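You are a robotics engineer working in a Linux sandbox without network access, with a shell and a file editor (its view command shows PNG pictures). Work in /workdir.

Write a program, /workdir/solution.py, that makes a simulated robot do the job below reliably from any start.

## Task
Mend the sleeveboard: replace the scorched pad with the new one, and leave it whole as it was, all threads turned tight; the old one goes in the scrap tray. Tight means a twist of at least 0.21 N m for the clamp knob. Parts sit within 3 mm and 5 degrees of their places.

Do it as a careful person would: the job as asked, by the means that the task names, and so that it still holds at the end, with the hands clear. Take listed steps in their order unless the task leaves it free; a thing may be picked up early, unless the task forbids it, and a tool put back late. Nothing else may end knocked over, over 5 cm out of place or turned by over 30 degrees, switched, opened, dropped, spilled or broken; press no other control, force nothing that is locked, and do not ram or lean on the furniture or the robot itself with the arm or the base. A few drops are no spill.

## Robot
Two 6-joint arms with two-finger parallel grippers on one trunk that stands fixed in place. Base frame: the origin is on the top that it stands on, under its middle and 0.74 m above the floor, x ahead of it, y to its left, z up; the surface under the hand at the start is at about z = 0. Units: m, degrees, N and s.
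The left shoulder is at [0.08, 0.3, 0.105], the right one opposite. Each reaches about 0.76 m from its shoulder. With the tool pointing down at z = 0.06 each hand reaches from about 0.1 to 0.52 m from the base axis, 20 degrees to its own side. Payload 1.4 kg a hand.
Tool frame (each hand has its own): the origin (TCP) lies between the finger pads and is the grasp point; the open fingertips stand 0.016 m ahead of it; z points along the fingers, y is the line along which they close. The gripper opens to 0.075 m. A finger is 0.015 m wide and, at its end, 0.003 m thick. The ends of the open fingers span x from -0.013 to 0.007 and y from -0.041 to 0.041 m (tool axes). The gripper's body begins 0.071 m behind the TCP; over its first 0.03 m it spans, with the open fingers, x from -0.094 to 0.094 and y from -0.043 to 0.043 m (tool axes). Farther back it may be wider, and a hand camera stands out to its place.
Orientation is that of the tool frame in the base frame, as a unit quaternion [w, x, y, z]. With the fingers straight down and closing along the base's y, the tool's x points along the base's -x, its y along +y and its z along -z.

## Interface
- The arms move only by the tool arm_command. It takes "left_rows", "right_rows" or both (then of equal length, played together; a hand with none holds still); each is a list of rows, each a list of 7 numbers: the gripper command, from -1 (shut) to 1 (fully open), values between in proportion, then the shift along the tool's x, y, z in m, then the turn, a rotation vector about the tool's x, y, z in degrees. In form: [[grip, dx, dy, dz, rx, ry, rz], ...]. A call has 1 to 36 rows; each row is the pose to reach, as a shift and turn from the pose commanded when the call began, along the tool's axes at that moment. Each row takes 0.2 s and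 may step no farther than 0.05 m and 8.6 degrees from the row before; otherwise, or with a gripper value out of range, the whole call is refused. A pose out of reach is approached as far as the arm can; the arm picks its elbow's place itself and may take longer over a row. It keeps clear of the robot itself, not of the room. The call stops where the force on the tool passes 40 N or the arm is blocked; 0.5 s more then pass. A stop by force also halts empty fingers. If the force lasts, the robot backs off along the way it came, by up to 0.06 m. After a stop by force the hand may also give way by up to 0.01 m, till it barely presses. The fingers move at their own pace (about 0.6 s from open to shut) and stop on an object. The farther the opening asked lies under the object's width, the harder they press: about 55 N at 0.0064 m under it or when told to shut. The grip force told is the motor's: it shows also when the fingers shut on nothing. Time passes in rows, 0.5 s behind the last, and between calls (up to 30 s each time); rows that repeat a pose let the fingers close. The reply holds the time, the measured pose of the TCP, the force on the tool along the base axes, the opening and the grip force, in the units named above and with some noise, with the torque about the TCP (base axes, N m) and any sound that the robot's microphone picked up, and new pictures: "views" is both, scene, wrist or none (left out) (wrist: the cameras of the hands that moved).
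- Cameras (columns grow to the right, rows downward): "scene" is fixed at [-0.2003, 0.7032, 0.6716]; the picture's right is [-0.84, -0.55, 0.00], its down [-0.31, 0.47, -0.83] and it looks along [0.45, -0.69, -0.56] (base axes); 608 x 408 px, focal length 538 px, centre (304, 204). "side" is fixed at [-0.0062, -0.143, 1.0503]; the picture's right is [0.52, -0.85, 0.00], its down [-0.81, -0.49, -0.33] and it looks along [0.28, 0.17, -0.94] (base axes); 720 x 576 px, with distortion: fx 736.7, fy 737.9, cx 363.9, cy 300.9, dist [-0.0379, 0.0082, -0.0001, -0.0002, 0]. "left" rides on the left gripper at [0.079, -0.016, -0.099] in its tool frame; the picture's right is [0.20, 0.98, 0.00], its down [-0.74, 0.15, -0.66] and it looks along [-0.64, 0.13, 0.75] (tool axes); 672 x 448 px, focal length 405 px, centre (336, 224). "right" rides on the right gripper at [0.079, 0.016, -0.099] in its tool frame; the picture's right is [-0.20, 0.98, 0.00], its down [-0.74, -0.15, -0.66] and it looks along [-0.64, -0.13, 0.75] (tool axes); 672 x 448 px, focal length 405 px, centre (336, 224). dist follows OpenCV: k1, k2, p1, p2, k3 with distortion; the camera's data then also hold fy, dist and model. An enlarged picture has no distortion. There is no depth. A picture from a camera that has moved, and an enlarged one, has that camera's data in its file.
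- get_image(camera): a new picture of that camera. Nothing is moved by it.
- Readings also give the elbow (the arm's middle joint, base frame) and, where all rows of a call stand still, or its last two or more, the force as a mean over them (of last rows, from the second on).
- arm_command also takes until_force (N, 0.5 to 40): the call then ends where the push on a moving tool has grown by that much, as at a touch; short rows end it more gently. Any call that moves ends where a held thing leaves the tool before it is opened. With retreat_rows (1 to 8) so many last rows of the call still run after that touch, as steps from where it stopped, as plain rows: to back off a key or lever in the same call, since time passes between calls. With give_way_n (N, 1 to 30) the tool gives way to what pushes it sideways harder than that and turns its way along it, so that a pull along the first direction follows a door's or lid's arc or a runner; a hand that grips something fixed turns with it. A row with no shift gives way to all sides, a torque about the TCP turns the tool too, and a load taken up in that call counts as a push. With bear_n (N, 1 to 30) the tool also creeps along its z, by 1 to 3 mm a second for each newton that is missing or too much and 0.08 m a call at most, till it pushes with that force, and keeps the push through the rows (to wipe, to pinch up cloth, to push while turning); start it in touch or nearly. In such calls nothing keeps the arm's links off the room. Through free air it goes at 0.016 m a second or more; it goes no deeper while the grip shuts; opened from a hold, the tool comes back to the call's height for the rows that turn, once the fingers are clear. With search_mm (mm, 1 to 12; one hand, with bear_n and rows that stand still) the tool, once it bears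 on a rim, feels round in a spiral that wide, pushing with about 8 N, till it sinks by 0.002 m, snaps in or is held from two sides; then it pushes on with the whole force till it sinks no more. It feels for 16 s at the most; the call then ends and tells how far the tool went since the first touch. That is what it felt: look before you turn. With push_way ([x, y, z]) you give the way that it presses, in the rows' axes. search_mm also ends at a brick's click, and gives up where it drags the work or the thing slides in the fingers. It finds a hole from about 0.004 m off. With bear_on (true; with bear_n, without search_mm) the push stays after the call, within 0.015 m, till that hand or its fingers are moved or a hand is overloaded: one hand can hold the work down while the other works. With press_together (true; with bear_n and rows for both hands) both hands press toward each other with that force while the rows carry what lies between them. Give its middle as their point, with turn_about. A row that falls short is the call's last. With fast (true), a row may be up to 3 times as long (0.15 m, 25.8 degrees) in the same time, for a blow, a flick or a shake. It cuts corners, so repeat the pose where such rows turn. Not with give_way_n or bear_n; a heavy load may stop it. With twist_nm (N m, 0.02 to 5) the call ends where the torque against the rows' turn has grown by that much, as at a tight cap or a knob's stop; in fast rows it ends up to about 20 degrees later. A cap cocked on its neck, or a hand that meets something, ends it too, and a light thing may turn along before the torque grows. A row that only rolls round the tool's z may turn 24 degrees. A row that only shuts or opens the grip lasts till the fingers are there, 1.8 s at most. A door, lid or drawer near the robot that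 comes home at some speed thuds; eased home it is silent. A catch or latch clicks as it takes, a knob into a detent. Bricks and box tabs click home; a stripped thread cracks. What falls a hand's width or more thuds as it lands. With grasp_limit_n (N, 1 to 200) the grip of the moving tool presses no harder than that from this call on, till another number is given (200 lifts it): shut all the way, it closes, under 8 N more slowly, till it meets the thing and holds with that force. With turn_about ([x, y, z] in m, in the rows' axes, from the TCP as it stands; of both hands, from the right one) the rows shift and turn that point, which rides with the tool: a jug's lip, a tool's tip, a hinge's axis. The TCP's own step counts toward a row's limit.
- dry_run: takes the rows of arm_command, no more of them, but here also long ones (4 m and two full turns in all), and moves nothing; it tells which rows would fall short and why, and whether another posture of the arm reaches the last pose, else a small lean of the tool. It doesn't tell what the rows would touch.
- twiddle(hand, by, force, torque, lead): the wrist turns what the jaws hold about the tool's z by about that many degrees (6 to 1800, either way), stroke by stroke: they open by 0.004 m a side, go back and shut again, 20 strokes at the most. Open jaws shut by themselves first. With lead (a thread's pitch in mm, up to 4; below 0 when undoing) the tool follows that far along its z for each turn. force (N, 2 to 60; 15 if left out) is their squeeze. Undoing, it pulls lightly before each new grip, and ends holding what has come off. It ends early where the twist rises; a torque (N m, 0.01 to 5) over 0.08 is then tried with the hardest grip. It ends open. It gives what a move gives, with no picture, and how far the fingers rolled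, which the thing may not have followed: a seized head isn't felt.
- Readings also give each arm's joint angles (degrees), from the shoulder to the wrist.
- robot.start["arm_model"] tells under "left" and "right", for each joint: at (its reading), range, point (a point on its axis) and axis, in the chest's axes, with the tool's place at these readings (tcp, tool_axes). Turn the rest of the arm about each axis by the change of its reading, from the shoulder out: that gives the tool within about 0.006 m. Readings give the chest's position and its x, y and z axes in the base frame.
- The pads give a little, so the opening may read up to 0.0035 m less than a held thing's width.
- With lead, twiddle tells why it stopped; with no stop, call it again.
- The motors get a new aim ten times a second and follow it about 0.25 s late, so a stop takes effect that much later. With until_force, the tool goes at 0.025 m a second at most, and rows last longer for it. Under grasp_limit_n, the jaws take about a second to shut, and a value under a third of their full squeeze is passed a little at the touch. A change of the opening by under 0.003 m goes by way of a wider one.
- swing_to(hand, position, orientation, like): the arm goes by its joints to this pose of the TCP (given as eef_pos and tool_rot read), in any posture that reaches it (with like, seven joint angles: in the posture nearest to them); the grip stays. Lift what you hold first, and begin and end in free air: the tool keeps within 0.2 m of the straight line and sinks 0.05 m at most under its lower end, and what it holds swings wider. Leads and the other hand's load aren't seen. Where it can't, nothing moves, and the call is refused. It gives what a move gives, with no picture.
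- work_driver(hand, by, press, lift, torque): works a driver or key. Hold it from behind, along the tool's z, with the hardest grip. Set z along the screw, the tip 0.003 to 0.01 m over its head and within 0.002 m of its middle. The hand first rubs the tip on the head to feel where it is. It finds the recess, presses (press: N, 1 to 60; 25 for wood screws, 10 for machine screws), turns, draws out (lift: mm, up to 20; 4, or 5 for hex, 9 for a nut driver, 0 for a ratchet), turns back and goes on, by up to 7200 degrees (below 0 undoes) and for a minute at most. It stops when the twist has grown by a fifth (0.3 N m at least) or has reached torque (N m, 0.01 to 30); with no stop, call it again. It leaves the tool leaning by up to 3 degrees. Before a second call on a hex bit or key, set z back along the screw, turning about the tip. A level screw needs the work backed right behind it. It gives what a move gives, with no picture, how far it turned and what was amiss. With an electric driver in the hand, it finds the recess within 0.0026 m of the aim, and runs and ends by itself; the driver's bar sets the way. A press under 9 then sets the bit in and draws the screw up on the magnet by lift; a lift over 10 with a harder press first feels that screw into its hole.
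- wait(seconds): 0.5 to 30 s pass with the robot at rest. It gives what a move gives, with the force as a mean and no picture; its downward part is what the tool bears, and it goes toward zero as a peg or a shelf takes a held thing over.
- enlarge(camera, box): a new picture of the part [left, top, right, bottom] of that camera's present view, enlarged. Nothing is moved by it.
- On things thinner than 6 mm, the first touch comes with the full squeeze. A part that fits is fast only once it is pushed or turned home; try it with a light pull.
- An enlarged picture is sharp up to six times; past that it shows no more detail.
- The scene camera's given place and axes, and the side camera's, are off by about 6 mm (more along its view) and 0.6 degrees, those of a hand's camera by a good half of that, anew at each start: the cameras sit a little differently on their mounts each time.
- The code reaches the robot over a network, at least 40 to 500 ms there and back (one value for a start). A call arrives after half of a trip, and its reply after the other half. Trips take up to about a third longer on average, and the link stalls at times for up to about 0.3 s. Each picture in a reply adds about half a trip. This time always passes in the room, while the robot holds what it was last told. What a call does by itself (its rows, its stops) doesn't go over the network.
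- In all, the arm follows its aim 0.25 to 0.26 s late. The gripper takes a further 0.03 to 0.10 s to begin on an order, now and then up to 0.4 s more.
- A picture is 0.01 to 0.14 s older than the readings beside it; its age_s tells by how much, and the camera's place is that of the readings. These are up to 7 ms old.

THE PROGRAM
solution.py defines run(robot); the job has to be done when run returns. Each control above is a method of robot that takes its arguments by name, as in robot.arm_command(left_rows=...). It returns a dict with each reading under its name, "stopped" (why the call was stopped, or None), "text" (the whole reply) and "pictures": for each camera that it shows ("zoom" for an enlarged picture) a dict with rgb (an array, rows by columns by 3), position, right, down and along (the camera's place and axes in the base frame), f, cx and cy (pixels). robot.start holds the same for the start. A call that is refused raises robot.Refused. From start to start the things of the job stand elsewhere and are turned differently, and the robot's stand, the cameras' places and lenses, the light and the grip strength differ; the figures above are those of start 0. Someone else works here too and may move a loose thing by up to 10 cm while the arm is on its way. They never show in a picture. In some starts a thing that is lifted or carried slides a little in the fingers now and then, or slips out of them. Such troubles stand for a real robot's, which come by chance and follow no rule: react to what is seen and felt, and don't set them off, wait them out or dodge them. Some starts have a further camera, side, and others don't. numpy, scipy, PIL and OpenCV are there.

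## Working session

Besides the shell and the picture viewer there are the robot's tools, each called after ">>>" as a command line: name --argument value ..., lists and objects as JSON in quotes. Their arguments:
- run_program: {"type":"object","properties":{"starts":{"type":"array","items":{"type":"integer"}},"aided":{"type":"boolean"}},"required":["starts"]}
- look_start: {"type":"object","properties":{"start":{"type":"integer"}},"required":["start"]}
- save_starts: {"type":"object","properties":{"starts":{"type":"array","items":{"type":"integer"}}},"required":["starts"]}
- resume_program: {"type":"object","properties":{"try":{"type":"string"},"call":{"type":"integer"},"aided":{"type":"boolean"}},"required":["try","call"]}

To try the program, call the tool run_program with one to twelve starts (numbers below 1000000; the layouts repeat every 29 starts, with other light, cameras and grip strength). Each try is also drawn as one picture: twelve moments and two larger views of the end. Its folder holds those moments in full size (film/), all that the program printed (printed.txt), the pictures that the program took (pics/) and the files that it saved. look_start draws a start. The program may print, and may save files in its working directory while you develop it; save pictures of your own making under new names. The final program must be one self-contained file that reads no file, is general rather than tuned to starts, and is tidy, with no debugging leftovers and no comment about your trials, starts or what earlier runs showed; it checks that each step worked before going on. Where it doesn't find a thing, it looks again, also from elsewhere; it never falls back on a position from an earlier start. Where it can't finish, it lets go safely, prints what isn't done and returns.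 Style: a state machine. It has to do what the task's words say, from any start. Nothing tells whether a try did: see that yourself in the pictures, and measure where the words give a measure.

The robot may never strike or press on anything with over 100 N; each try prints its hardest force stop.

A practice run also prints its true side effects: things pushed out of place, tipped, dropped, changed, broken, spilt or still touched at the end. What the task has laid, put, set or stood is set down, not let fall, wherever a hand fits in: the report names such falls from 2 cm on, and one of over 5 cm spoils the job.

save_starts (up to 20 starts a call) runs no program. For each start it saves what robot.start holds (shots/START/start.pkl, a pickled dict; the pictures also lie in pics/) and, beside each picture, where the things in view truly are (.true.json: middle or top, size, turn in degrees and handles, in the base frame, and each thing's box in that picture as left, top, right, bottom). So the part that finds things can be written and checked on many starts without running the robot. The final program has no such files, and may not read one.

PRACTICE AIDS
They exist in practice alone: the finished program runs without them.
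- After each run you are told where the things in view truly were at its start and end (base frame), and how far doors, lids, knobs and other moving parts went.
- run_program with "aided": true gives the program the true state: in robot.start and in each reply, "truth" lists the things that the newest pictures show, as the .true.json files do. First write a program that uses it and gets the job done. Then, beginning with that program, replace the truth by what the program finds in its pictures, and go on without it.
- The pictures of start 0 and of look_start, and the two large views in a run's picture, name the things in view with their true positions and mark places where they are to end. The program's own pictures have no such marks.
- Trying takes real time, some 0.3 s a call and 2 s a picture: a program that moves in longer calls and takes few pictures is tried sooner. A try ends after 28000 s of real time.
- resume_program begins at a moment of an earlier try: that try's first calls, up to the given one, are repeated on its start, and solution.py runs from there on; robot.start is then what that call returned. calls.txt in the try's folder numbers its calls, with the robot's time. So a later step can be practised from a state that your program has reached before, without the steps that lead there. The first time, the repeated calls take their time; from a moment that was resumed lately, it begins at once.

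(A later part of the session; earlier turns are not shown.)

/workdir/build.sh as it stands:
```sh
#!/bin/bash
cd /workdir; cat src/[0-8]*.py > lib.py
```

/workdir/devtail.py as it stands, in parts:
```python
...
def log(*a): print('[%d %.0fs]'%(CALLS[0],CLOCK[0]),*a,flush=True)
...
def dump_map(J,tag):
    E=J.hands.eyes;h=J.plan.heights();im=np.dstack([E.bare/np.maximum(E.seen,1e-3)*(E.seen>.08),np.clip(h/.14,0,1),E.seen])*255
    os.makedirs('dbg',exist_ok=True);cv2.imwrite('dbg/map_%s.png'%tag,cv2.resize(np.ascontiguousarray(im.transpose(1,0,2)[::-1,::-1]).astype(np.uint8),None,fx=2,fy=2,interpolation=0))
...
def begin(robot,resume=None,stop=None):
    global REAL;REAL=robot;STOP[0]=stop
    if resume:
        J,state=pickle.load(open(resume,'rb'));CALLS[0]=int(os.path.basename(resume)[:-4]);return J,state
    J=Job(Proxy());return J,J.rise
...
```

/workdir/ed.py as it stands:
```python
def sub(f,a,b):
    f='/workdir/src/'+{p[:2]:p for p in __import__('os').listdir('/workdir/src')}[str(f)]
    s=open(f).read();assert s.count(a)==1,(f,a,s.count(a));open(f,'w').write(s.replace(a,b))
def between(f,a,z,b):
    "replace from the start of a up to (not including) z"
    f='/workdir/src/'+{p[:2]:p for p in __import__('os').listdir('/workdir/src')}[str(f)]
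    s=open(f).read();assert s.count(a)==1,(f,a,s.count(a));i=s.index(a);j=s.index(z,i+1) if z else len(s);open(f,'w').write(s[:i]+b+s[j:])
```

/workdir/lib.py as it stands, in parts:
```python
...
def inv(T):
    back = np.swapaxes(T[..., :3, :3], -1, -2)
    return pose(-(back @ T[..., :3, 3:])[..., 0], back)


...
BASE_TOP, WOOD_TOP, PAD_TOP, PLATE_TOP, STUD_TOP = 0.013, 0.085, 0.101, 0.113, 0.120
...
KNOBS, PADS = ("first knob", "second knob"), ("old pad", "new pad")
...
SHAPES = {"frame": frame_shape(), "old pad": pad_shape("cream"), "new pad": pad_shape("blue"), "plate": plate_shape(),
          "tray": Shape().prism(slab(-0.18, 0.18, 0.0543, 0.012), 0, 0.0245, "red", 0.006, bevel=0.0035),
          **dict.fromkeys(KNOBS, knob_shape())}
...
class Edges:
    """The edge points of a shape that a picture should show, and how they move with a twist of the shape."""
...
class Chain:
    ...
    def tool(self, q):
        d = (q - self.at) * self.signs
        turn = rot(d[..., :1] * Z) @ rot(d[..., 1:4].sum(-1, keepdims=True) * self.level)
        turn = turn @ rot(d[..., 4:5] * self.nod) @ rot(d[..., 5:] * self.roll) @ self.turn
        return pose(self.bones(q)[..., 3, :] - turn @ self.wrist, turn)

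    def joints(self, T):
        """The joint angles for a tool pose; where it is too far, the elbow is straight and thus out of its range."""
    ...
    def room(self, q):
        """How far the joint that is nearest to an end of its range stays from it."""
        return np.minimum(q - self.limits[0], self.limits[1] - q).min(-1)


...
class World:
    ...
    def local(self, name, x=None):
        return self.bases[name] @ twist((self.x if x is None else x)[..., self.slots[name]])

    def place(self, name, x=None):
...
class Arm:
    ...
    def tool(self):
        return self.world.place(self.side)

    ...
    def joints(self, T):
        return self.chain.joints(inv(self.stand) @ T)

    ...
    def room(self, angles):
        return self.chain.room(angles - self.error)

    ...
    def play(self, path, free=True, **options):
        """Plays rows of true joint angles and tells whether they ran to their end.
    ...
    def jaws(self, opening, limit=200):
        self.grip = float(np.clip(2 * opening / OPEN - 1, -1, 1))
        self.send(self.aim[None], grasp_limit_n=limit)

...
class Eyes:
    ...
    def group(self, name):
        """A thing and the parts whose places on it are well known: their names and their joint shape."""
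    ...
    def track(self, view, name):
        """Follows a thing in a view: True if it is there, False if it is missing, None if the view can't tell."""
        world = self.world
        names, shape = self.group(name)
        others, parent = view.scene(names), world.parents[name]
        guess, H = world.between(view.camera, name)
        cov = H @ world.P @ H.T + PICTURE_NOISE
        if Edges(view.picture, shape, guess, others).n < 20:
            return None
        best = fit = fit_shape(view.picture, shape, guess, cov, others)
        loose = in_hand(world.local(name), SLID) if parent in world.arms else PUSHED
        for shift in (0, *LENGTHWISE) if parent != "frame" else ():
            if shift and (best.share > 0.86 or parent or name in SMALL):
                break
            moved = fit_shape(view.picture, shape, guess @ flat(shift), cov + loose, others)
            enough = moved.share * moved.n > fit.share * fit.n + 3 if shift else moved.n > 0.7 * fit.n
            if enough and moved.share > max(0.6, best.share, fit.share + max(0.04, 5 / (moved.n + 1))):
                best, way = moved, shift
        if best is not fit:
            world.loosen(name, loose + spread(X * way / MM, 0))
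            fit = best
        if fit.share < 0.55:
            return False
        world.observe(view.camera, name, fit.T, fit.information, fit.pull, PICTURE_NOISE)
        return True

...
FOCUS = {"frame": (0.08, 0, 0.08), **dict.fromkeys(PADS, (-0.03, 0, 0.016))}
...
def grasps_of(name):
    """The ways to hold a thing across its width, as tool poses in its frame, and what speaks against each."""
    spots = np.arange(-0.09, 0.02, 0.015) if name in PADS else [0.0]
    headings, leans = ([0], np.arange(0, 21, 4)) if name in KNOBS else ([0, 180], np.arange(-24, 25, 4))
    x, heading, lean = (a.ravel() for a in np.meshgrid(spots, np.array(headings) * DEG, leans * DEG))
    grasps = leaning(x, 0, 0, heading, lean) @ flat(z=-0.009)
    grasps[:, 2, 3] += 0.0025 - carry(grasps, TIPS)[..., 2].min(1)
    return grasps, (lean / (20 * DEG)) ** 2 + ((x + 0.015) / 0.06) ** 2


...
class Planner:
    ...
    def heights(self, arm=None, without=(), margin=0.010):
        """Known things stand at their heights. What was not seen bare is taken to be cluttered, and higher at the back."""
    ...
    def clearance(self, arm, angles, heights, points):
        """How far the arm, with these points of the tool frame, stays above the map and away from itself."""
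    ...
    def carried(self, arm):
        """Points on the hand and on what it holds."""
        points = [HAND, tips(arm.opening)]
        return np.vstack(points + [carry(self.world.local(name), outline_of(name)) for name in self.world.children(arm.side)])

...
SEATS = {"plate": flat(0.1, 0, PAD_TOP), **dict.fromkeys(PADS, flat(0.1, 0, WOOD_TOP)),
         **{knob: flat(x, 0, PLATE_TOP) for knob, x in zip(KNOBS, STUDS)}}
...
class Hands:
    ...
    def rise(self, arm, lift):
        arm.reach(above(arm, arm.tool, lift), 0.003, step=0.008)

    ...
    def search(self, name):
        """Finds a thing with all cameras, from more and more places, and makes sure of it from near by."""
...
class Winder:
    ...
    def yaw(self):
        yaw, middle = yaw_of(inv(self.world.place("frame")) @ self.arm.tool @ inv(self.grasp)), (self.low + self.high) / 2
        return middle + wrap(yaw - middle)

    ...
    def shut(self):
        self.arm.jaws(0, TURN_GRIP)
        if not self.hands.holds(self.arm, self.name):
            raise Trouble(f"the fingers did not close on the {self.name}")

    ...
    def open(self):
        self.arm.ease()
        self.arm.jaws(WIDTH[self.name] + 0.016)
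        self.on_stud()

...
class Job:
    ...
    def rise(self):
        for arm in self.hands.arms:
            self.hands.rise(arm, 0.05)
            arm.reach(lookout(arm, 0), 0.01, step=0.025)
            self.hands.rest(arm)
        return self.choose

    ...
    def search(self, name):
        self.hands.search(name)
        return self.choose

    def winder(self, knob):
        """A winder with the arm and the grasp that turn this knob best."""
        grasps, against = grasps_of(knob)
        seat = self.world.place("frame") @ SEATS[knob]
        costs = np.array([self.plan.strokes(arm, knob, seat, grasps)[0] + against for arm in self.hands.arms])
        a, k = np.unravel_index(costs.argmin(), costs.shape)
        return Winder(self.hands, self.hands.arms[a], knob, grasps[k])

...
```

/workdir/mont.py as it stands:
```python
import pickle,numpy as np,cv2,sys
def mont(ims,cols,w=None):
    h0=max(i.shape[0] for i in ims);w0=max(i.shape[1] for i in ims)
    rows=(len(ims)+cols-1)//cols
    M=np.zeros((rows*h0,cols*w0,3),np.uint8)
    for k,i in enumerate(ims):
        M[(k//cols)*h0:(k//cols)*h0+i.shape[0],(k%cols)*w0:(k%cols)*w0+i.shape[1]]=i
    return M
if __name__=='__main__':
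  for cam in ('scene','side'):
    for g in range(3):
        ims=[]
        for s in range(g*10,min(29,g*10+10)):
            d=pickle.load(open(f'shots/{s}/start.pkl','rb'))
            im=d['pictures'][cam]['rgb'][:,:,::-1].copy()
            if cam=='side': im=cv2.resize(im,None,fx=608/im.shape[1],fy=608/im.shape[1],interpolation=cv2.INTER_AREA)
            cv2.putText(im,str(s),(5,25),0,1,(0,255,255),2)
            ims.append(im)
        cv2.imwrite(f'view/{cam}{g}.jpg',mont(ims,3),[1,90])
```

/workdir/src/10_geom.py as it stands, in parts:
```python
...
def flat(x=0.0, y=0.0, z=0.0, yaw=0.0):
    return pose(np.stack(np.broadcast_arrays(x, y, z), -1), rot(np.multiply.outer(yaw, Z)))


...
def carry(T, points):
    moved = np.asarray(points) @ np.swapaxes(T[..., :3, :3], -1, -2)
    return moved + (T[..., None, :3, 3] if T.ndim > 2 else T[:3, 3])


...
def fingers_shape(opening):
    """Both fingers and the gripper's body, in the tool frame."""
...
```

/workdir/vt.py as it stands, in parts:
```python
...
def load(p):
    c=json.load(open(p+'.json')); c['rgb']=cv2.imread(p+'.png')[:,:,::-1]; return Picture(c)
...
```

```bash
cd /workdir; grep -v '^$' runs/016_start8/printed.txt | sed -n '/STATE fit_part/,$p' | cut -c1-170 | head -44
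```

```text
[366 762s] STATE fit_part ('new pad',) wall 814
[366 762s]   transfer new pad left x -91 lean 4  cpu 0.0
[367 764s]   jaws left 74.8 cpu 0.0
[371 771s]   travel left to [108. 503.  68.] off 0.5 cpu 0.2
[373 772s]   track left new pad True 0.92/109 0.92/109 moved 2.1mm 0.4deg err -7.9 -0.3 0.4 yaw 0.5 tilt 0.1/0 0.2s
[381 783s]   lower left left 0.7 side [ 0.6 -1.1] F [0.5 1.6 1.2] cpu 0.0
[384 787s]   jaws left 55.1 cpu 0.0
[387 792s]   track left new pad True 0.90/96 0.90/96 moved 0.8mm 0.4deg err -9.8 -0.6 -0.0 yaw 0.7 tilt 0.5/0 0.4s
[390 807s]   travel left to [225. 179. 155.] off 0.8 cpu 0.5
[392 808s]   track left new pad True 0.91/96 0.91/96 moved 0.2mm 0.1deg err -5.9 0.1 -0.4 yaw 0.3 tilt 0.3/1 0.2s
Trouble: the frame is not where it was.
[394 809s] STATE recover wall 845
Trouble: the new pad does not lie right in the fingers.
[400 816s] STATE recover wall 849
Trouble: the new pad does not lie right in the fingers.
[406 822s] STATE recover wall 853
Trouble: the new pad does not lie right in the fingers.
[412 828s] STATE recover wall 858
Trouble: the new pad does not lie right in the fingers.
[418 834s] STATE recover wall 862
Trouble: the new pad does not lie right in the fingers.
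[424 840s] STATE recover wall 867
Trouble: the new pad does not lie right in the fingers.
[430 846s] STATE recover wall 872
Trouble: the new pad does not lie right in the fingers.
[436 852s] STATE recover wall 876
Trouble: the new pad does not lie right in the fingers.
[442 859s] STATE recover wall 882
Trouble: the new pad does not lie right in the fingers.
[448 865s] STATE recover wall 887
Trouble: the new pad does not lie right in the fingers.
[454 871s] STATE recover wall 891
Trouble: the new pad does not lie right in the fingers.
[460 877s] STATE recover wall 896
Trouble: the new pad does not lie right in the fingers.
[466 883s] STATE recover wall 901
Trouble: the new pad does not lie right in the fingers.
[472 889s] STATE recover wall 905
Trouble: the new pad does not lie right in the fingers.
[478 895s] STATE recover wall 910
Trouble: the new pad does not lie right in the fingers.
[484 901s] STATE give_up wall 915
Trouble: the new pad does not lie right in the fingers.
[491 911s]   travel left to [240. 426. 187.] off 1.3 cpu 0.0
```

```bash
cd /workdir; f() { grep -v '^$' runs/016_start$1/printed.txt | grep -B$3 -A$4 -m1 "$2" | sed 's/ cpu [0-9.]*$//; s/  */ /g' | cut -c1-165; }; f 13 'held thing left' 9 22; echo; f 0 'Trouble' 8 20
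```

```text
[283 613s] jaws right 29.3
[284 617s] swing True yaw 595 (360..595) rise 6.50 off [-0.2 0.3 -0.5] F [2.9 6.1 4. ] T [-0.06 0.04 -0.06]
[287 621s] comes_off False F [0.5 1.1 4.1]
[289 624s] jaws right 47.1
[290 627s] swing True yaw 360 (360..595) rise 6.50 off [ 2.2 -1.1 0.3] F [3.4 3.1 2.3] T [0.06 0. 0.05]
[292 628s] track right frame True 0.99/86 0.99/90 moved 1.0mm 0.2deg err -1.1 -13.6 -0.5 yaw -0.5 tilt 0.2/0 0.3s
[292 628s] track right second knob True 0.81/58 moved 0.1mm 0.0deg err -2.0 -13.8 -0.1 yaw 0.0 tilt 0.2/0 0.0s
[292 628s] measure rise 6.47 true [0.009, 0.128]
[297 636s] jaws right 30.3
[298 638s] !! stopped in row 9 (right hand): the held thing left the tool; the commanded pose is now the measured one ] | right joints allow a turn about the tool's 
[298 638s] swing False yaw 461 (360..595) rise 6.82 off [-24.4 3.4 2.3] F [0.3 0. 0.8] T [0.05 0. 0.09]
Trouble: the second knob does not turn: stopped in row 9 (right hand): the held thing left the tool; the commanded pose is now the measured one.
[298 638s] STATE recover wall 631
[304 645s] jaws right 16.2
[305 648s] STATE choose wall 640
[305 648s] STATE undo_knob ('second knob',) wall 640
[306 650s] jaws right 46.9
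[309 657s] travel right to [273. -26. 165.] off 0.8
[311 658s] track right frame True 0.99/88 1.00/88 moved 1.1mm 0.2deg err -1.1 -13.6 -0.5 yaw -0.5 tilt 0.2/0 0.4s
[311 658s] track right second knob True 0.88/58 moved 0.3mm 0.0deg err -2.0 -13.8 -0.2 yaw 0.0 tilt 0.2/0 0.1s
[317 668s] lower right left -0.1 side [ 0.3 -1.2] F [2. 1.2 0.9]
[320 670s] track right frame True 0.92/158 0.92/159 moved 1.6mm 0.3deg err -1.1 -13.5 -0.5 yaw -0.5 tilt 0.2/0 0.5s
[320 670s] track right second knob True 0.82/57 moved 0.2mm 0.0deg err -1.9 -13.8 -0.2 yaw 0.0 tilt 0.2/0 0.1s
[320 670s] measure rise 6.33 true [0.009, 0.128]
[321 673s] jaws right 29.4
[322 678s] swing True yaw 595 (360..595) rise 7.00 off [-1.8 0.2 0.4] F [0.8 4.4 2. ] T [ 0.02 0.01 -0.05]
[325 681s] jaws right 29.1
[325 681s] comes_off True F [-2.5 -2.9 -2.2]
[328 684s] track right frame True 0.87/463 0.87/463 moved 0.9mm 0.2deg err -1.1 -13.6 -0.5 yaw -0.5 tilt 0.2/0 1.0s
[328 684s] track right second knob True 0.89/40 0.89/40 moved 1.3mm 0.9deg err -2.4 -13.2 -1.6 yaw 0.0 tilt 2.2/3 0.1s
[331 695s] travel right to [ 243. -140. 47.] off 1.0
[333 696s] track right second knob True 0.80/40 0.85/38 moved 0.3mm 0.3deg err -2.4 -14.6 -1.5 yaw 0.0 tilt 0.4/1 0.1s

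[731 1470s] track right second knob True 0.64/59 moved 0.6mm 0.0deg err 3.4 5.1 -0.1 yaw 0.0 tilt 0.3/0 0.1s
[731 1470s] measure rise 0.89 true [0.122, 0.123]
[734 1475s] jaws right 30.3
[735 1477s] swing True yaw 513 (350..595) rise 0.60 off [-0.2 0.2 0.7] F [-3.8 -1.9 -0.4] T [ 0.11 -0.3 0.06]
[737 1479s] jaws right 47.1
[738 1481s] swing True yaw 595 (350..595) rise 0.60 off [ 0.5 -0.2 -0.4] F [0.7 1.8 1.3] T [ 0.03 0.01 -0.03]
[740 1482s] track right frame True 0.90/267 0.90/266 moved 0.6mm 0.1deg err 2.3 4.9 -0.0 yaw 0.5 tilt 0.3/0 0.7s
[740 1482s] track right second knob False 0.55/59 moved 0.0mm 0.0deg err 3.3 5.1 0.6 yaw 0.0 tilt 0.3/0 0.0s
Trouble: the second knob is not where it was.
[740 1482s] STATE recover wall 1452
[746 1492s] STATE choose wall 1456
[746 1492s] STATE search ('second knob',) wall 1456
[748 1492s] track scene second knob True 0.84/42 0.85/41 moved 39.8mm 0.7deg err 222.5 -178.7 0.3 yaw 0.0 tilt 0.0/0 0.2s
[748 1492s] track side second knob False 0.00/50 0.00/50 moved 0.0mm 0.0deg err 222.5 -178.7 0.3 yaw 0.0 tilt 0.0/0 0.2s
[748 1492s] find second knob True err 222.5 -178.7 0.3 yaw 0.0 tilt 0.0/0
[749 1502s] travel right to [ 424. -269. 114.] off 1.5
[753 1503s] track side second knob True 1.00/48 1.00/48 moved 1.7mm 0.0deg err 3.0 5.5 -1.5 yaw 0.0 tilt 0.3/0 0.1s
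[753 1503s] find second knob True err 3.0 5.5 -1.5 yaw 0.0 tilt 0.3/0
[754 1511s] travel right to [298. -72. 190.] off 2.8
[756 1512s] track right second knob True 0.84/58 0.85/58 moved 2.1mm 0.4deg err 2.9 5.5 -0.3 yaw 0.0 tilt 0.3/0 0.2s
[756 1512s] note_support second knob frame
[756 1512s] STATE choose wall 1476
[756 1512s] STATE tighten_knob ('second knob',) wall 1476
[757 1514s] jaws right 47.1
[761 1520s] travel right to [ 252. -109. 158.] off 0.6
[763 1522s] track right frame True 0.94/267 0.94/267 moved 0.4mm 0.1deg err 2.3 5.6 -0.1 yaw 0.5 tilt 0.3/0 0.8s
[763 1522s] track right second knob True 0.80/56 moved 0.3mm 0.0deg err 3.2 5.8 -0.2 yaw 0.0 tilt 0.3/0 0.0s
[768 1530s] lower right left 0.5 side [-0.6 -0.3] F [-1.2 0.5 1.6]
[770 1531s] track right frame True 0.85/330 0.85/330 0.85/330 0.85/331 0.55/301 0.55/327 0.49/284 0.51/267 0.47/265 0.51/266 0.38/272 0.47/263 moved 0.2mm 0.1deg err
```

```bash
cd /workdir; grep -v '^$' runs/016_start22/printed.txt | sed -n '/STATE fit_part/,/STATE tighten/p' | grep -v -e 'track' -e travel -e jaws -e choose | sed 's/ cpu [0-9.]*$//; s/  */ /g' | cut -c1-165; for s in 0 13 22; do grep -A8 'torque grew' runs/016_start$s/printed.txt | grep -e swing -e measure| sed 's/ cpu [0-9.]*$//; s/  */ /g' | cut -c1-165; done; grep STATE runs/016_start22/printed.txt | grep -v choose | cut -c1-60; ls runs/016*/dbg
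```

```text
[374 855s] STATE fit_part ('new pad',) wall 854
/workdir/devtail.py:60: RuntimeWarning: invalid value encountered in arccos
 wrapm(Planner,'transfer',lambda s,a,r:'%s x %.0f lean %.0f %s'%(r[0].side,r[1][0,3]*1e3,np.arccos(-r[1][2,2])/DEG,'RELAY' if r[2] is not None else ''))
[374 855s] transfer new pad left x -15 lean nan RELAY
[392 891s] lower left left -0.1 side [0. 0.3] F [ 0.2 -0.6 1.5]
[409 932s] lower left left 5.8 side [0.9 0. ] F [ 1.4 -0.4 6.6]
[414 938s] note_support new pad None
[414 938s] transfer new pad left x -17 lean 16 
[428 966s] lower left left -1.4 side [-0.7 0.5] F [0.2 0.1 1.4]
[462 1028s] lower left left 0.6 side [ 0.8 -0.6] F [ 2.1 -5.2 0.9]
[470 1040s] lower left left 8.2 side [ 0.2 -0.1] F [ 2.2 -5.7 3. ]
[476 1048s] STATE fit_part ('plate',) wall 1002
[476 1048s] transfer plate right x 0 lean 0 
[493 1083s] lower right left -1.7 side [-0.1 0.3] F [0.7 2.6 1.6]
[517 1123s] lower right left 0.7 side [-0. -0.2] F [0. 0. 0.]
[522 1132s] lower right left 5.7 side [-0.1 -0.5] F [ 1.2 -1.3 6.2]
[527 1138s] STATE fit_knob ('first knob',) wall 1065
[527 1138s] transfer first knob right x -0 lean 0 
[541 1161s] lower right left -0.1 side [0.2 0.3] F [0.1 0.6 1.4]
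[567 1204s] lower right left 1.6 side [-0.6 -0. ] F [-0.7 0.7 8.2]
[570 1215s] swing True yaw 415 (415..665) rise 5.53 off [-0.5 -0.1 1.4] F [3.2 0. 1.5] T [-0.07 0.09 0.02]
[572 1218s] comes_off False F [ 1.4 -0.1 0. ]
[577 1223s] measure rise 5.00 true [0.128, 0.009]
[577 1223s] STATE fit_knob ('second knob',) wall 1145
[577 1223s] transfer second knob right x 0 lean 0 
[587 1244s] lower right left -0.1 side [-0.2 -0.2] F [0.1 0.6 0.8]
[615 1296s] lower right left 1.0 side [-1.1 0.1] F [-1.6 3.7 7.7]
[617 1305s] swing True yaw 441 (440..645) rise 5.69 off [-0.6 -0.4 1.9] F [1. 0.5 1.5] T [ 0.03 -0.07 0. ]
[619 1308s] comes_off False F [0.4 0.1 0.6]
[624 1313s] measure rise 5.38 true [0.128, 0.128]
[624 1313s] STATE tighten_knob ('first knob',) wall 1237
[663 1334s] !! stopped in row 28 (right hand): the torque grew by the amount asked; the commanded pose is now the measured one | right joints allow a turn about the 
[663 1334s] swing False yaw 486 (365..605) rise 0.00 off [-2.3 0.6 0.9] F [-0.3 0.6 0.3] T [ 0. -0.06 -0.03]
[668 1339s] measure rise 0.00 true [0.122, 0.128]
[774 1562s] !! stopped in row 13 (right hand): the torque grew by the amount asked; the commanded pose is now the measured one ] | right joints allow a turn about th
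[774 1562s] swing False yaw 434 (350..595) rise 0.00 off [-0. -0.2 1. ] F [-1. -1.8 -1.1] T [ 0.04 -0.13 -0.02]
[779 1567s] measure rise 0.00 true [0.122, 0.122]
[746 1424s] !! stopped in row 10 (left hand): the torque grew by the amount asked; the commanded pose is now the measured one ] | left joints allow a turn about the 
[746 1424s] swing False yaw 480 (255..495) rise 0.00 off [-0.5 -0.5 0.4] F [0.4 0.1 0.4] T [ 0.04 -0.07 -0.07]
[752 1430s] measure rise 0.00 true [0.122, 0.128]
[848 1635s] !! stopped in row 17 (right hand): the torque grew by the amount asked; the commanded pose is now the measured one ] | right joints allow a turn about th
[848 1635s] swing False yaw 496 (360..595) rise 0.11 off [-0. 0.6 2.3] F [0.7 0.1 0.1] T [ 0.01 -0.03 -0.02]
[855 1642s] measure rise 0.00 true [0.122, 0.122]
[697 1507s] !! stopped in row 7 (right hand): the torque grew by the amount asked; the commanded pose is now the measured one ] | right joints allow a turn about the
[697 1507s] swing False yaw 655 (415..665) rise 0.00 off [ 0.6 -0.1 0.4] F [-0.1 1.3 1.1] T [-0.12 -0.03 -0.09]
[702 1513s] measure rise 0.00 true [0.122, 0.128]
[787 1777s] !! stopped in row 14 (right hand): the torque grew by the amount asked; the commanded pose is now the measured one ] | right joints allow a turn about th
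[787 1777s] swing False yaw 484 (440..645) rise 0.00 off [-2.8 0.1 0.8] F [-1.2 0.7 -0.4] T [-0.16 -0.02 -0.12]
[792 1783s] measure rise 0.00 true [0.122, 0.122]
[0 0s] STATE rise wall 1
[6 14s] STATE find_board wall 8
[11 21s] STATE calibrate wall 41
[60 176s] STATE search ('tray',) wall 182
[70 193s] STATE search ('new pad',) wall 199
[81 215s] STATE undo_knob ('first knob',) wall 222
[194 479s] STATE undo_knob ('second knob',) wall 490
[304 735s] STATE remove_plate wall 769
[336 789s] STATE scrap_pad wall 809
[374 855s] STATE fit_part ('new pad',) wall 854
[476 1048s] STATE fit_part ('plate',) wall 1002
[527 1138s] STATE fit_knob ('first knob',) wall 1065
[577 1223s] STATE fit_knob ('second knob',) wall 1145
[624 1313s] STATE tighten_knob ('first knob',) wall 1237
[702 1513s] STATE tighten_knob ('second knob',) wall 1433
[792 1783s] STATE inspect wall 1686
[808 1810s] STATE retire wall 1702
runs/016_start0/dbg:
0154_right_firstknob.jpg
0685_right_secondknob.jpg
0692_right_secondknob.jpg
0700_right_secondknob.jpg
0708_right_secondknob.jpg
0715_right_secondknob.jpg
0722_right_secondknob.jpg
0731_right_secondknob.jpg
0740_right_secondknob.jpg
0748_side_secondknob.jpg
0770_right_secondknob.jpg
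map_end.png

runs/016_start13/dbg:
0346_right_frame.jpg
0607_right_frame.jpg
0778_right_secondknob.jpg
0785_right_secondknob.jpg
0794_right_secondknob.jpg
0803_right_secondknob.jpg
0811_right_secondknob.jpg
0820_right_secondknob.jpg
0839_right_secondknob.jpg
map_end.png

runs/016_start22/dbg:
0062_scene_tray.jpg
0636_right_firstknob.jpg
0643_right_firstknob.jpg
0651_right_firstknob.jpg
0659_right_firstknob.jpg
0667_right_firstknob.jpg
0674_right_firstknob.jpg
0682_right_firstknob.jpg
0694_right_firstknob.jpg
0715_right_secondknob.jpg
0722_right_secondknob.jpg
0730_right_secondknob.jpg
0738_right_secondknob.jpg
map_end.png

runs/016_start8/dbg:
0076_scene_newpad.jpg
0091_left_firstknob.jpg
0200_left_secondknob.jpg
0207_left_secondknob.jpg
0224_left_secondknob.jpg
0234_left_secondknob.jpg
0241_left_secondknob.jpg
0249_left_secondknob.jpg
0258_left_secondknob.jpg
0268_left_secondknob.jpg
0280_left_secondknob.jpg
map_end.png
```

```bash
cd /workdir; cat > t24.py <<'EOF'
import pickle,glob,numpy as np
DEG=np.pi/180
np.set_printoptions(precision=1,suppress=True,linewidth=200)
S=pickle.load(open('runs/016_start13/sends.pkl','rb'))
for s in S:
    if s['call']==298: print(s['q0']/DEG);print(s['aims'][3:11]/DEG);print('q',s['q']/DEG)
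EOF
python3 t24.py; python3 -c "
import cv2
from mont import mont
fs=['runs/016_start0/dbg/0740_right_secondknob.jpg','runs/016_start22/dbg/0659_right_firstknob.jpg','runs/016_start8/dbg/0234_left_secondknob.jpg','runs/016_start13/dbg/0803_right_secondknob.jpg']
cv2.imwrite('view/a.jpg',mont([cv2.resize(cv2.imread(f)[100:330,190:480],None,fx=2,fy=2,interpolation=cv2.INTER_CUBIC) for f in fs],2),[1,92])"
```

```text
[ 48.6  17.1  81.2  83.7  94.6 112.6]
[[ 49.1  23.7  72.   82.2  94.3  57.2]
 [ 49.8  25.   70.2  82.   93.7  44.1]
 [ 50.7  26.   68.7  81.9  93.   31.2]
 [ 51.7  26.7  67.6  81.9  92.2  18.4]
 [ 52.8  27.1  67.   81.9  91.3   5.6]
 [ 53.9  27.1  66.9  81.9  90.4  -7. ]
 [ 55.   25.7  68.2  82.   89.5 -19.8]
 [ 56.   25.   69.2  82.6  88.7 -32.6]]
q [51.9 26.7 67.3 77.  93.2 15.2]
```

View /workdir/view/a.jpg

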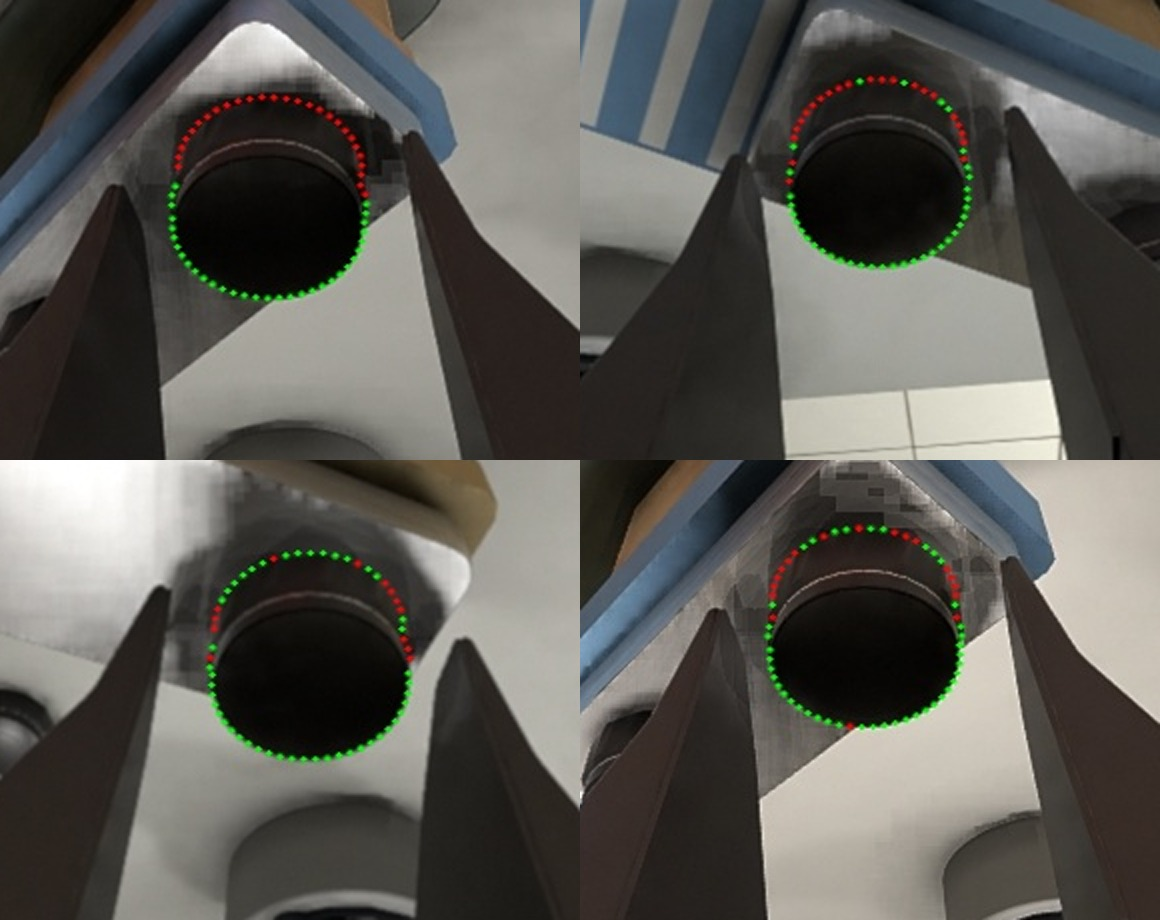

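```bash
cd /workdir; python3 - <<'EOF'
from ed import *
sub(70,'if name in PADS else [0.0]','if name in PADS else [-0.002 * (name in KNOBS)]')
sub(60,'if fit.share < 0.55:\n            return False','if fit.share < (0.35 if name in KNOBS and parent == "frame" else 0.55):\n            return False')
EOF
./build.sh; cp solution.py sol_dev.py; cat > x_twist.py <<'EOF'
import devtail
from devtail import *
def go(robot):
    J=devtail.go(robot,stop=lambda n:n.startswith('search'));H=J.hands
    for name,grip in zip(KNOBS,(30,200)):
        w=J.winder(name);a=w.arm;mid=(w.low+w.high)/2;w.begin(mid+20*DEG);w.shut();a.jaws(0,grip);y0=w.yaw();cmd=[y0]
        def truth():
            a.robot.get_image(camera='scene');T=devtail.TRUTH;k=min(T.get('clamp knob',[{'centre':[0,0,0]}]),key=lambda t:np.linalg.norm(w.tool(0,0)[:3,3]-t['centre']))
            return 'knob %s z %s board %s'%(k.get('yaw'),k['centre'][2],[t.get('yaw') for t in T.get('sleeveboard frame',[])])
        def step(d,n,every=6):
            for i in range(n):
                cmd[0]+=d*DEG;a.play(a.joints(w.tool(np.array([cmd[0]]*2),0.0)),False)
                log('X cmd %.1f yaw %.1f lag6 %.2f Tz %.2f F %s op %.1f'%((cmd[0]-y0)/DEG,(w.yaw()-y0)/DEG,(a.aim-a.q)[5]/DEG,a.torque[2],a.force,a.opening*1e3),truth() if i%every==every-1 else '')
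        log('X',name,grip,truth());step(1,12);step(3,12);step(-3,12);step(-1.5,18);step(-3,24,4)
        w.open();H.rise(a,.03);log('X end',truth())
EOF
cat > solution.py <<'EOF'
import sys; sys.path.insert(0,'/workdir')
import devtail, x_twist
def run(robot):
    try: x_twist.go(robot)
    except Exception:
        import traceback;devtail.log(traceback.format_exc()[-700:])
    print('\n'*3000)
EOF
```

```text
(no output)
```

>>> run_program --starts '[3,9]' --aided true

```text
start 3: the program ran to its end; ended at 445 s after 287 calls; force stops 0; side effects: none; picture: runs/017_start3/film.png
truly, at the start (base frame, m): sleeveboard frame middle [0.191, 0.062, 0.06], turned -118.0 degrees; new pad middle [0.384, 0.24, 0.008], turned -96.0 degrees; clamp plate middle [0.143, -0.026, 0.107], turned -118.0 degrees; clamp knob middle [0.158, 0.0, 0.122], turned -118.0 degrees; clamp knob middle [0.129, -0.052, 0.122], turned -118.0 degrees; scorched pad middle [0.189, 0.06, 0.093], turned -118.0 degrees; scrap tray top [0.411, -0.157, 0.004], turned -81.0 degrees; scrap tray middle [0.411, -0.157, 0.013], turned -81.0 degrees; insulating board middle [0.414, -0.484, 0.014], turned -90.0 degrees; mica sheet middle [0.336, -0.493, 0.014], turned -90.0 degrees; plate rest middle [0.373, -0.511, 0.006], turned -90.0 degrees; heating element middle [0.492, -0.493, 0.045], turned -90.0 degrees; pressure plate middle [0.258, -0.484, 0.021], turned -90.0 degrees; sleeveboard leaflet middle [0.63, 0.099, 0.133], turned -89.0 degrees; brass thumb nut middle [0.4, -0.66, 0.017], turned -90.0 degrees; ceramic sleeve middle [0.456, -0.66, 0.03], turned -90.0 degrees
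truly, at the end (base frame, m): sleeveboard frame middle [0.193, 0.062, 0.06], turned -119.0 degrees; new pad middle [0.384, 0.24, 0.008], turned -96.0 degrees; clamp plate middle [0.144, -0.026, 0.107], turned -119.0 degrees; clamp knob middle [0.158, 0.0, 0.122], turned -138.0 degrees; clamp knob middle [0.129, -0.052, 0.122], turned -154.0 degrees; scorched pad middle [0.191, 0.059, 0.093], turned -119.0 degrees; scrap tray top [0.411, -0.157, 0.004], turned -81.0 degrees; scrap tray middle [0.411, -0.157, 0.013], turned -81.0 degrees

start 9: the program ran to its end; ended at 468 s after 291 calls; force stops 0; side effects: none; picture: runs/017_start9/film.png
truly, at the start (base frame, m): sleeveboard frame middle [0.278, 0.007, 0.06], turned -96.0 degrees; new pad middle [0.224, 0.428, 0.008], turned -74.0 degrees; clamp plate middle [0.266, -0.093, 0.107], turned -96.0 degrees; clamp knob middle [0.27, -0.063, 0.122], turned -96.0 degrees; clamp knob middle [0.263, -0.123, 0.122], turned -96.0 degrees; scorched pad middle [0.277, 0.004, 0.093], turned -96.0 degrees; scrap tray top [0.427, 0.063, 0.004], turned -88.0 degrees; insulating board middle [0.414, -0.284, 0.014], turned -90.0 degrees; plate rest middle [0.373, -0.311, 0.006], turned -90.0 degrees; mica sheet middle [0.336, -0.293, 0.014], turned -90.0 degrees; heating element middle [0.492, -0.293, 0.045], turned -90.0 degrees; pressure plate middle [0.258, -0.284, 0.021], turned -90.0 degrees; brass thumb nut middle [0.4, -0.46, 0.017], turned -90.0 degrees; ceramic sleeve middle [0.456, -0.46, 0.03], turned -90.0 degrees; sleeveboard leaflet middle [0.618, 0.272, 0.133], turned -95.0 degrees; ceramic sleeve middle [0.456, -0.505, 0.03], turned -90.0 degrees
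truly, at the end (base frame, m): sleeveboard frame middle [0.278, 0.007, 0.06], turned -97.0 degrees; new pad middle [0.224, 0.428, 0.008], turned -74.0 degrees; clamp plate middle [0.266, -0.093, 0.107], turned -97.0 degrees; clamp knob middle [0.27, -0.063, 0.122], turned -116.0 degrees; clamp knob middle [0.263, -0.123, 0.122], turned -128.0 degrees; scorched pad middle [0.277, 0.004, 0.093], turned -97.0 degrees; scrap tray top [0.427, 0.063, 0.004], turned -88.0 degrees; pressure plate middle [0.258, -0.284, 0.021], turned -90.0 degrees; mica sheet middle [0.336, -0.293, 0.014], turned -90.0 degrees; plate rest middle [0.373, -0.311, 0.006], turned -90.0 degrees; insulating board middle [0.414, -0.284, 0.014], turned -90.0 degrees; scrap tray middle [0.427, 0.063, 0.013], turned -88.0 degrees; heating element middle [0.492, -0.293, 0.045], turned -90.0 degrees; brass thumb nut middle [0.4, -0.46, 0.017], turned -90.0 degrees; sleeveboard leaflet middle [0.618, 0.272, 0.133], turned -95.0 degrees
```

```bash
cd /workdir; python3 - <<'EOF'
import re
for s in (3,9):
    print('START',s);o=''
    for l in open(f'runs/017_start{s}/printed.txt'):
        if '!!' in l: o+='\n'+l.strip()[:200]+'\n'
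        m=re.search(r'X cmd (\S+) yaw (\S+) lag6 (\S+) Tz (\S+) F \[.*?\] op (\S+) (knob (\S+) z \S+ board (.*))?',l)
        if m: o+='%.0f:%.0f '%(float(m[2]),float(m[4])*100)+('[k%s b%s l%s] '%(m[7],m[8].strip('[]'),m[3]) if m[6] else '')
        elif ' X ' in l: o+='\n'+l.split('X')[1]
    print(o.replace('.0 ',' '))
EOF
```

```text
START 3

 first knob 30 knob -118 z 0.122 board [-118.0]
0:-3 1:-14 2:-18 3:-18 4:-18 5:-19 [k-115 b-118 l1.19] 6:-20 7:-17 8:-15 9:-14 10:-8 11:-11 [k-110 b-118 l0.93] 14:-13 17:-10 20:-5 24:-11 26:-6 30:-3 [k-92 b-118 l0.93] 33:-7 36:-10 39:-8 41:1 45:-8 47:-6 [k-75 b-118 l1.09] 46:11 43:9 39:10 36:9 33:6 30:9 [k-92 b-118 l-0.59] 27:8 24:7 22:8 19:9 16:13 13:11 [k-110 b-118 l-1.06] 12:15 10:19 9:22 7:19 6:22 4:25 [k-118 b-118 l-1.86] 3:26 2:25 0:27 -1:34 -2:31 -4:32 [k-125 b-118 l-2.85] -5:49 -6:45 -8:44 -9:53 -10:51 -12:65 [k-132 b-118 l-3.65] -14:61 -17:66 -20:62 -24:50 [k-135 b-118 l-3.50] -27:58 -30:53 -34:41 -37:29 [k-136 b-118 l-2.27] -40:23 -44:18 -47:19 -50:15 [k-136 b-118 l-0.95] -53:19 -55:37 -57:53 -60:50 [k-136 b-118 l-3.66] -63:48 -66:46 -69:57 -72:51 [k-136 b-118 l-3.75] -75:52 -78:50 -83:21 -85:27 [k-137 b-118 l-2.19] 
 end knob -137 z 0.122 board [-118.0]

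 second knob 200 knob -118 z 0.122 board [-118.0]
1:-15 1:-16 2:-14 3:-15 4:-19 5:-15 [k-113 b-118 l-1.18] 6:-12 7:-14 8:-12 9:-9 10:-11 11:-9 [k-106 b-118 l-1.35] 14:-5 18:-8 21:-9 24:-10 27:-11 29:-9 [k-88 b-118 l-1.24] 33:-11 36:-9 39:-7 42:-9 44:-12 48:-11 [k-68 b-118 l-0.46] 46:10 43:7 39:10 36:6 33:1 31:2 [k-84 b-118 l1.01] 27:7 25:9 22:3 18:8 16:9 13:3 [k-102 b-118 l0.78] 11:10 10:3 8:6 6:9 5:6 4:9 [k-110 b-118 l0.74] 2:9 1:10 -1:14 -2:14 -3:17 -5:16 [k-118 b-118 l1.04] -6:14 -8:17 -9:19 -10:23 -12:19 -14:24 [k-122 b-118 l1.62] -16:26 -19:28 -21:49 -24:48 [k-131 b-118 l3.03] -26:64 -29:61 -32:69 -34:75 [k-139 b-118 l4.93] -36:86 -39:99 -42:96 -45:102 [k-145 b-118 l6.04] -47:102 -49:108 -52:115 -55:117 [k-151 b-118 l7.28] -58:114 -61:120 -64:113 -69:79 [k-154 b-119 l5.17] -74:55 -77:60 -81:42 -85:44 [k-154 b-119 l2.47] 
 end knob -154 z 0.122 board [-119.0]

START 9

 first knob 30 knob -96 z 0.122 board [-96.0]
0:-10 1:-18 2:-23 3:-19 4:-16 5:-18 [k-92 b-96 l-1.51] 6:-17 7:-16 8:-17 9:-16 10:-14 11:-11 [k-85 b-96 l-0.92] 14:-12 17:-8 21:-9 23:-13 26:-9 30:-7 [k-65 b-96 l-0.56] 32:-10 36:-8 38:-10 42:-7 44:-8 47:-10 [k-47 b-96 l-1.23] 45:9 42:6 40:4 36:6 33:4 30:4 [k-62 b-96 l0.86] 27:5 24:10 21:9 18:4 15:7 12:8 [k-80 b-96 l0.81] 11:9 10:13 8:7 7:9 5:13 4:11 [k-88 b-96 l1.05] 2:14 1:21 -1:17 -2:16 -4:18 -5:25 [k-95 b-96 l1.61] -6:19 -8:24 -9:24 -10:28 -12:29 -13:31 [k-102 b-96 l2.15] -16:46 -18:45 -21:52 -24:51 [k-110 b-96 l3.68] -26:58 -29:69 -32:65 -35:62 [k-114 b-96 l4.05] -38:57 -41:57 -45:43 -48:42 [k-115 b-96 l2.85] -52:27 -55:37 -59:15 -62:6 [k-115 b-96 l1.34] -65:17 -67:29 -70:30 -72:49 [k-115 b-96 l3.42] -75:52 -77:56 -80:52 -83:63 [k-116 b-96 l4.23] 
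 end knob -116 z 0.122 board [-96.0]

 second knob 200 knob -96 z 0.122 board [-96.0]
0:-10 1:-14 2:-16 3:-13 4:-16 5:-13 [k-92 b-96 l-1.33] 6:-16 7:-13 8:-12 9:-11 10:-9 11:-10 [k-85 b-96 l-0.89] 14:-5 18:-12 21:-11 24:-7 27:-8 30:-4 [k-67 b-96 l-0.59] 33:-10 36:-6 39:-7 42:-9 45:-7 48:-11 [k-49 b-96 l-0.69] 45:10 42:5 39:5 36:9 33:7 30:5 [k-66 b-96 l0.86] 27:9 24:4 21:11 18:8 16:6 12:9 [k-84 b-96 l0.67] 11:11 10:11 8:10 7:15 5:14 4:18 [k-92 b-96 l1.34] 3:18 1:14 -1:15 -2:19 -3:23 -5:23 [k-100 b-96 l1.86] -6:21 -7:28 -8:36 -10:32 -11:36 -12:35 [k-108 b-96 l2.97] -15:53 -17:61 -20:68 -22:78 [k-117 b-96 l4.81] -24:86 -27:94 -30:96 -32:99 [k-123 b-96 l6.52] -35:102 -38:104 -41:103 -44:109 [k-127 b-97 l7.11] -48:100 -51:84 -54:80 -59:71 [k-128 b-97 l4.47] -62:57 -66:46 -70:31 -73:35 [k-128 b-97 l2.40] -75:41 -77:64 -78:82 -82:83 [k-128 b-97 l5.76] 
 end knob -128 z 0.122 board [-97.0]
```

```bash
cd /workdir
cp sol_dev.py solution.py; cat > t27.py <<'EOF'
import devtail
from devtail import *
np.set_printoptions(precision=2,suppress=True,linewidth=200)
J,st=pickle.load(open('runs/016_start8/st/394.pkl','rb'));W,P=J.world,J.plan;arm=J.hands.arms[0];name='new pad'
over=STUD_TOP-SEATS[name][2,3];tool=lambda x,y,z:W.place("frame")@flat(x,y,z)@SEATS[name]@inv(W.local(name))
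tools=tool(0,np.linspace(-.06,.06,13),over+.016);angles=arm.joints(tools);cam='left camera'
focus=carry(W.place('frame'),FOCUS['frame']);seen=carry(inv(tools@W.local(cam)),focus[None])[:,0]
print(inv(W.local(name)));print(seen[:,2],(seen[:,:2]/seen[:,2:]).T,arm.room(angles)/DEG,P.clearance(arm,angles,P.heights(arm),P.carried(arm))*1e3,sep='\n')
names,shape=J.hands.eyes.group('frame');riding=[(fingers_shape(arm.opening),inv(W.local(cam)))];riding+=[(SHAPES[name],riding[0][1]@W.local(name))]
print([Edges(J.hands.eyes.lenses['left'],shape,inv(t@W.local(cam))@W.place('frame'),riding).n for t in tools])
dump_map(J,'x')
EOF
OMP_NUM_THREADS=1 python3 t27.py; cp dbg/map_x.png view/a.png; rm -r dbg; for s in 0 13 22; do grep -v '^$' runs/016_start$s/printed.txt | sed -n '/STATE fit_part (.new/,/STATE fit_knob/p' | grep -e transfer -e 'lower' -e 'track.*frame' | sed 's/ cpu [0-9.]*$//; s/  */ /g; s/moved.*err/err/' | cut -c1-110 | tail -14; echo; done
```

```text
[[ 1.    0.    0.07 -0.09]
 [ 0.   -1.   -0.   -0.  ]
 [ 0.07  0.   -1.    0.02]
 [ 0.    0.    0.    1.  ]]
[0.13 0.13 0.13 0.14 0.14 0.14 0.14 0.14 0.14 0.14 0.15 0.15 0.15]
[[-0.32 -0.24 -0.17 -0.1  -0.02  0.05  0.12  0.18  0.25  0.32  0.38  0.44  0.5 ]
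 [-0.84 -0.82 -0.8  -0.78 -0.76 -0.74 -0.72 -0.71 -0.69 -0.67 -0.65 -0.64 -0.62]]
[-0.53  0.54  1.54  2.46  3.31  4.07  4.76  5.36  5.88  6.32  6.67  6.94  7.14]
[50.4  50.39 15.97 15.97 15.98 50.36 50.35 50.35 15.98 15.97 15.99 50.36 50.35]
[51, 33, 55, 50, 42, 20, 16, 0, 0, 0, 23, 44, 47]
[374 756s] lower left left 0.5 side [ 1.1 -0.4] F [0.2 0. 2.5]
[388 781s] track left frame True 0.84/67 0.90/66 0.89/66 0.90/66 0.69/46 0.90/66 0.69/46 0.52/61 0.76/40 0.50/
[405 809s] lower left left 5.9 side [-0.5 -0. ] F [ 1.9 -3.8 3.1]
[413 820s] track left frame True 0.97/51 0.98/51 err 6.4 6.5 0.2 yaw 0.1 tilt 0.3/0 0.3s
[424 836s] lower left left -2.2 side [0.1 0.1] F [ 0.3 -1.9 0.4]
[432 849s] lower left left 6.3 side [-0.2 -0.4] F [ 1.8 -5.1 4.8]
[438 856s] track left frame True 0.88/55 0.87/55 err 5.9 6.2 0.1 yaw 0.2 tilt 0.3/0 0.3s
[438 856s] transfer plate right x 0 lean 0 
[444 872s] track right frame True 0.96/24 0.97/24 err 5.3 6.2 0.1 yaw 0.1 tilt 0.3/0 0.2s
[451 883s] lower right left 0.2 side [-0. 0.1] F [ 0.4 -0.6 1.9]
[461 900s] track right frame True 0.92/40 0.92/40 err 4.4 5.6 0.0 yaw 0.0 tilt 0.3/0 0.2s
[474 919s] lower right left 0.4 side [ 0.2 -0.1] F [-0.1 0.6 0.9]
[479 927s] lower right left 5.7 side [-0.3 0.9] F [2.2 0.6 6.8]
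[484 932s] track right frame True 0.95/51 0.93/51 err 4.1 5.3 -0.0 yaw 0.1 tilt 0.3/0 0.3s

[420 832s] transfer new pad left x -76 lean 8 
[438 860s] lower left left 0.6 side [ 0.1 -0.2] F [-0.1 -0.2 0.3]
[449 886s] track left frame True 0.94/50 0.97/49 err -0.7 -13.4 -0.4 yaw -0.6 tilt 0.2/0 0.2s
[466 911s] lower left left 0.4 side [ 0.5 -0.4] F [ 1.3 -1.4 -0.2]
[475 925s] lower left left 6.2 side [ 0.7 -0.3] F [ 0.3 -3.1 8.6]
[481 932s] track left frame True 0.84/62 0.84/62 0.84/62 0.84/62 0.62/61 0.42/89 0.60/50 0.44/89 0.61/50 0.34/
[481 932s] transfer plate right x 1 lean 8 
[498 963s] lower right left -0.5 side [-1.1 -0.9] F [0.4 0.6 2.2]
[516 989s] track right frame True 0.95/30 0.95/30 err -0.7 -13.3 -0.4 yaw -0.6 tilt 0.2/0 0.2s
[530 1010s] lower right left -0.3 side [-0.1 0. ] F [-0.8 0.6 -0.7]
[535 1017s] lower right left 5.2 side [-0.8 -0.5] F [1.3 3.5 7.2]
[541 1024s] track right frame True 0.91/58 0.90/58 err -0.7 -13.3 -0.4 yaw -0.6 tilt 0.2/0 0.4s

[419 950s] track left frame True 0.94/38 0.95/38 err -10.7 -8.7 -0.4 yaw -0.2 tilt 0.2/0 0.3s
[428 966s] lower left left -1.4 side [-0.7 0.5] F [0.2 0.1 1.4]
[446 1002s] track left frame True 0.94/45 0.98/46 err -10.8 -8.6 -0.4 yaw -0.1 tilt 0.2/0 0.2s
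[462 1028s] lower left left 0.6 side [ 0.8 -0.6] F [ 2.1 -5.2 0.9]
[470 1040s] lower left left 8.2 side [ 0.2 -0.1] F [ 2.2 -5.7 3. ]
[476 1048s] track left frame True 0.92/52 0.92/52 err -10.8 -8.6 -0.4 yaw -0.1 tilt 0.2/0 0.3s
[476 1048s] transfer plate right x 0 lean 0 
[485 1070s] track right frame True 0.93/27 0.92/27 err -10.8 -8.5 -0.4 yaw -0.1 tilt 0.2/0 0.1s
[493 1083s] lower right left -1.7 side [-0.1 0.3] F [0.7 2.6 1.6]
[504 1100s] track right frame True 0.91/171 0.91/171 err -10.8 -8.6 -0.4 yaw -0.1 tilt 0.2/0 0.8s
[508 1108s] track right frame True 0.97/75 0.97/75 err -10.8 -8.6 -0.4 yaw -0.1 tilt 0.2/0 0.7s
[517 1123s] lower right left 0.7 side [-0. -0.2] F [0. 0. 0.]
[522 1132s] lower right left 5.7 side [-0.1 -0.5] F [ 1.2 -1.3 6.2]
[527 1138s] track right frame True 0.92/203 0.92/203 err -10.8 -8.6 -0.4 yaw -0.1 tilt 0.2/0 0.7s
```

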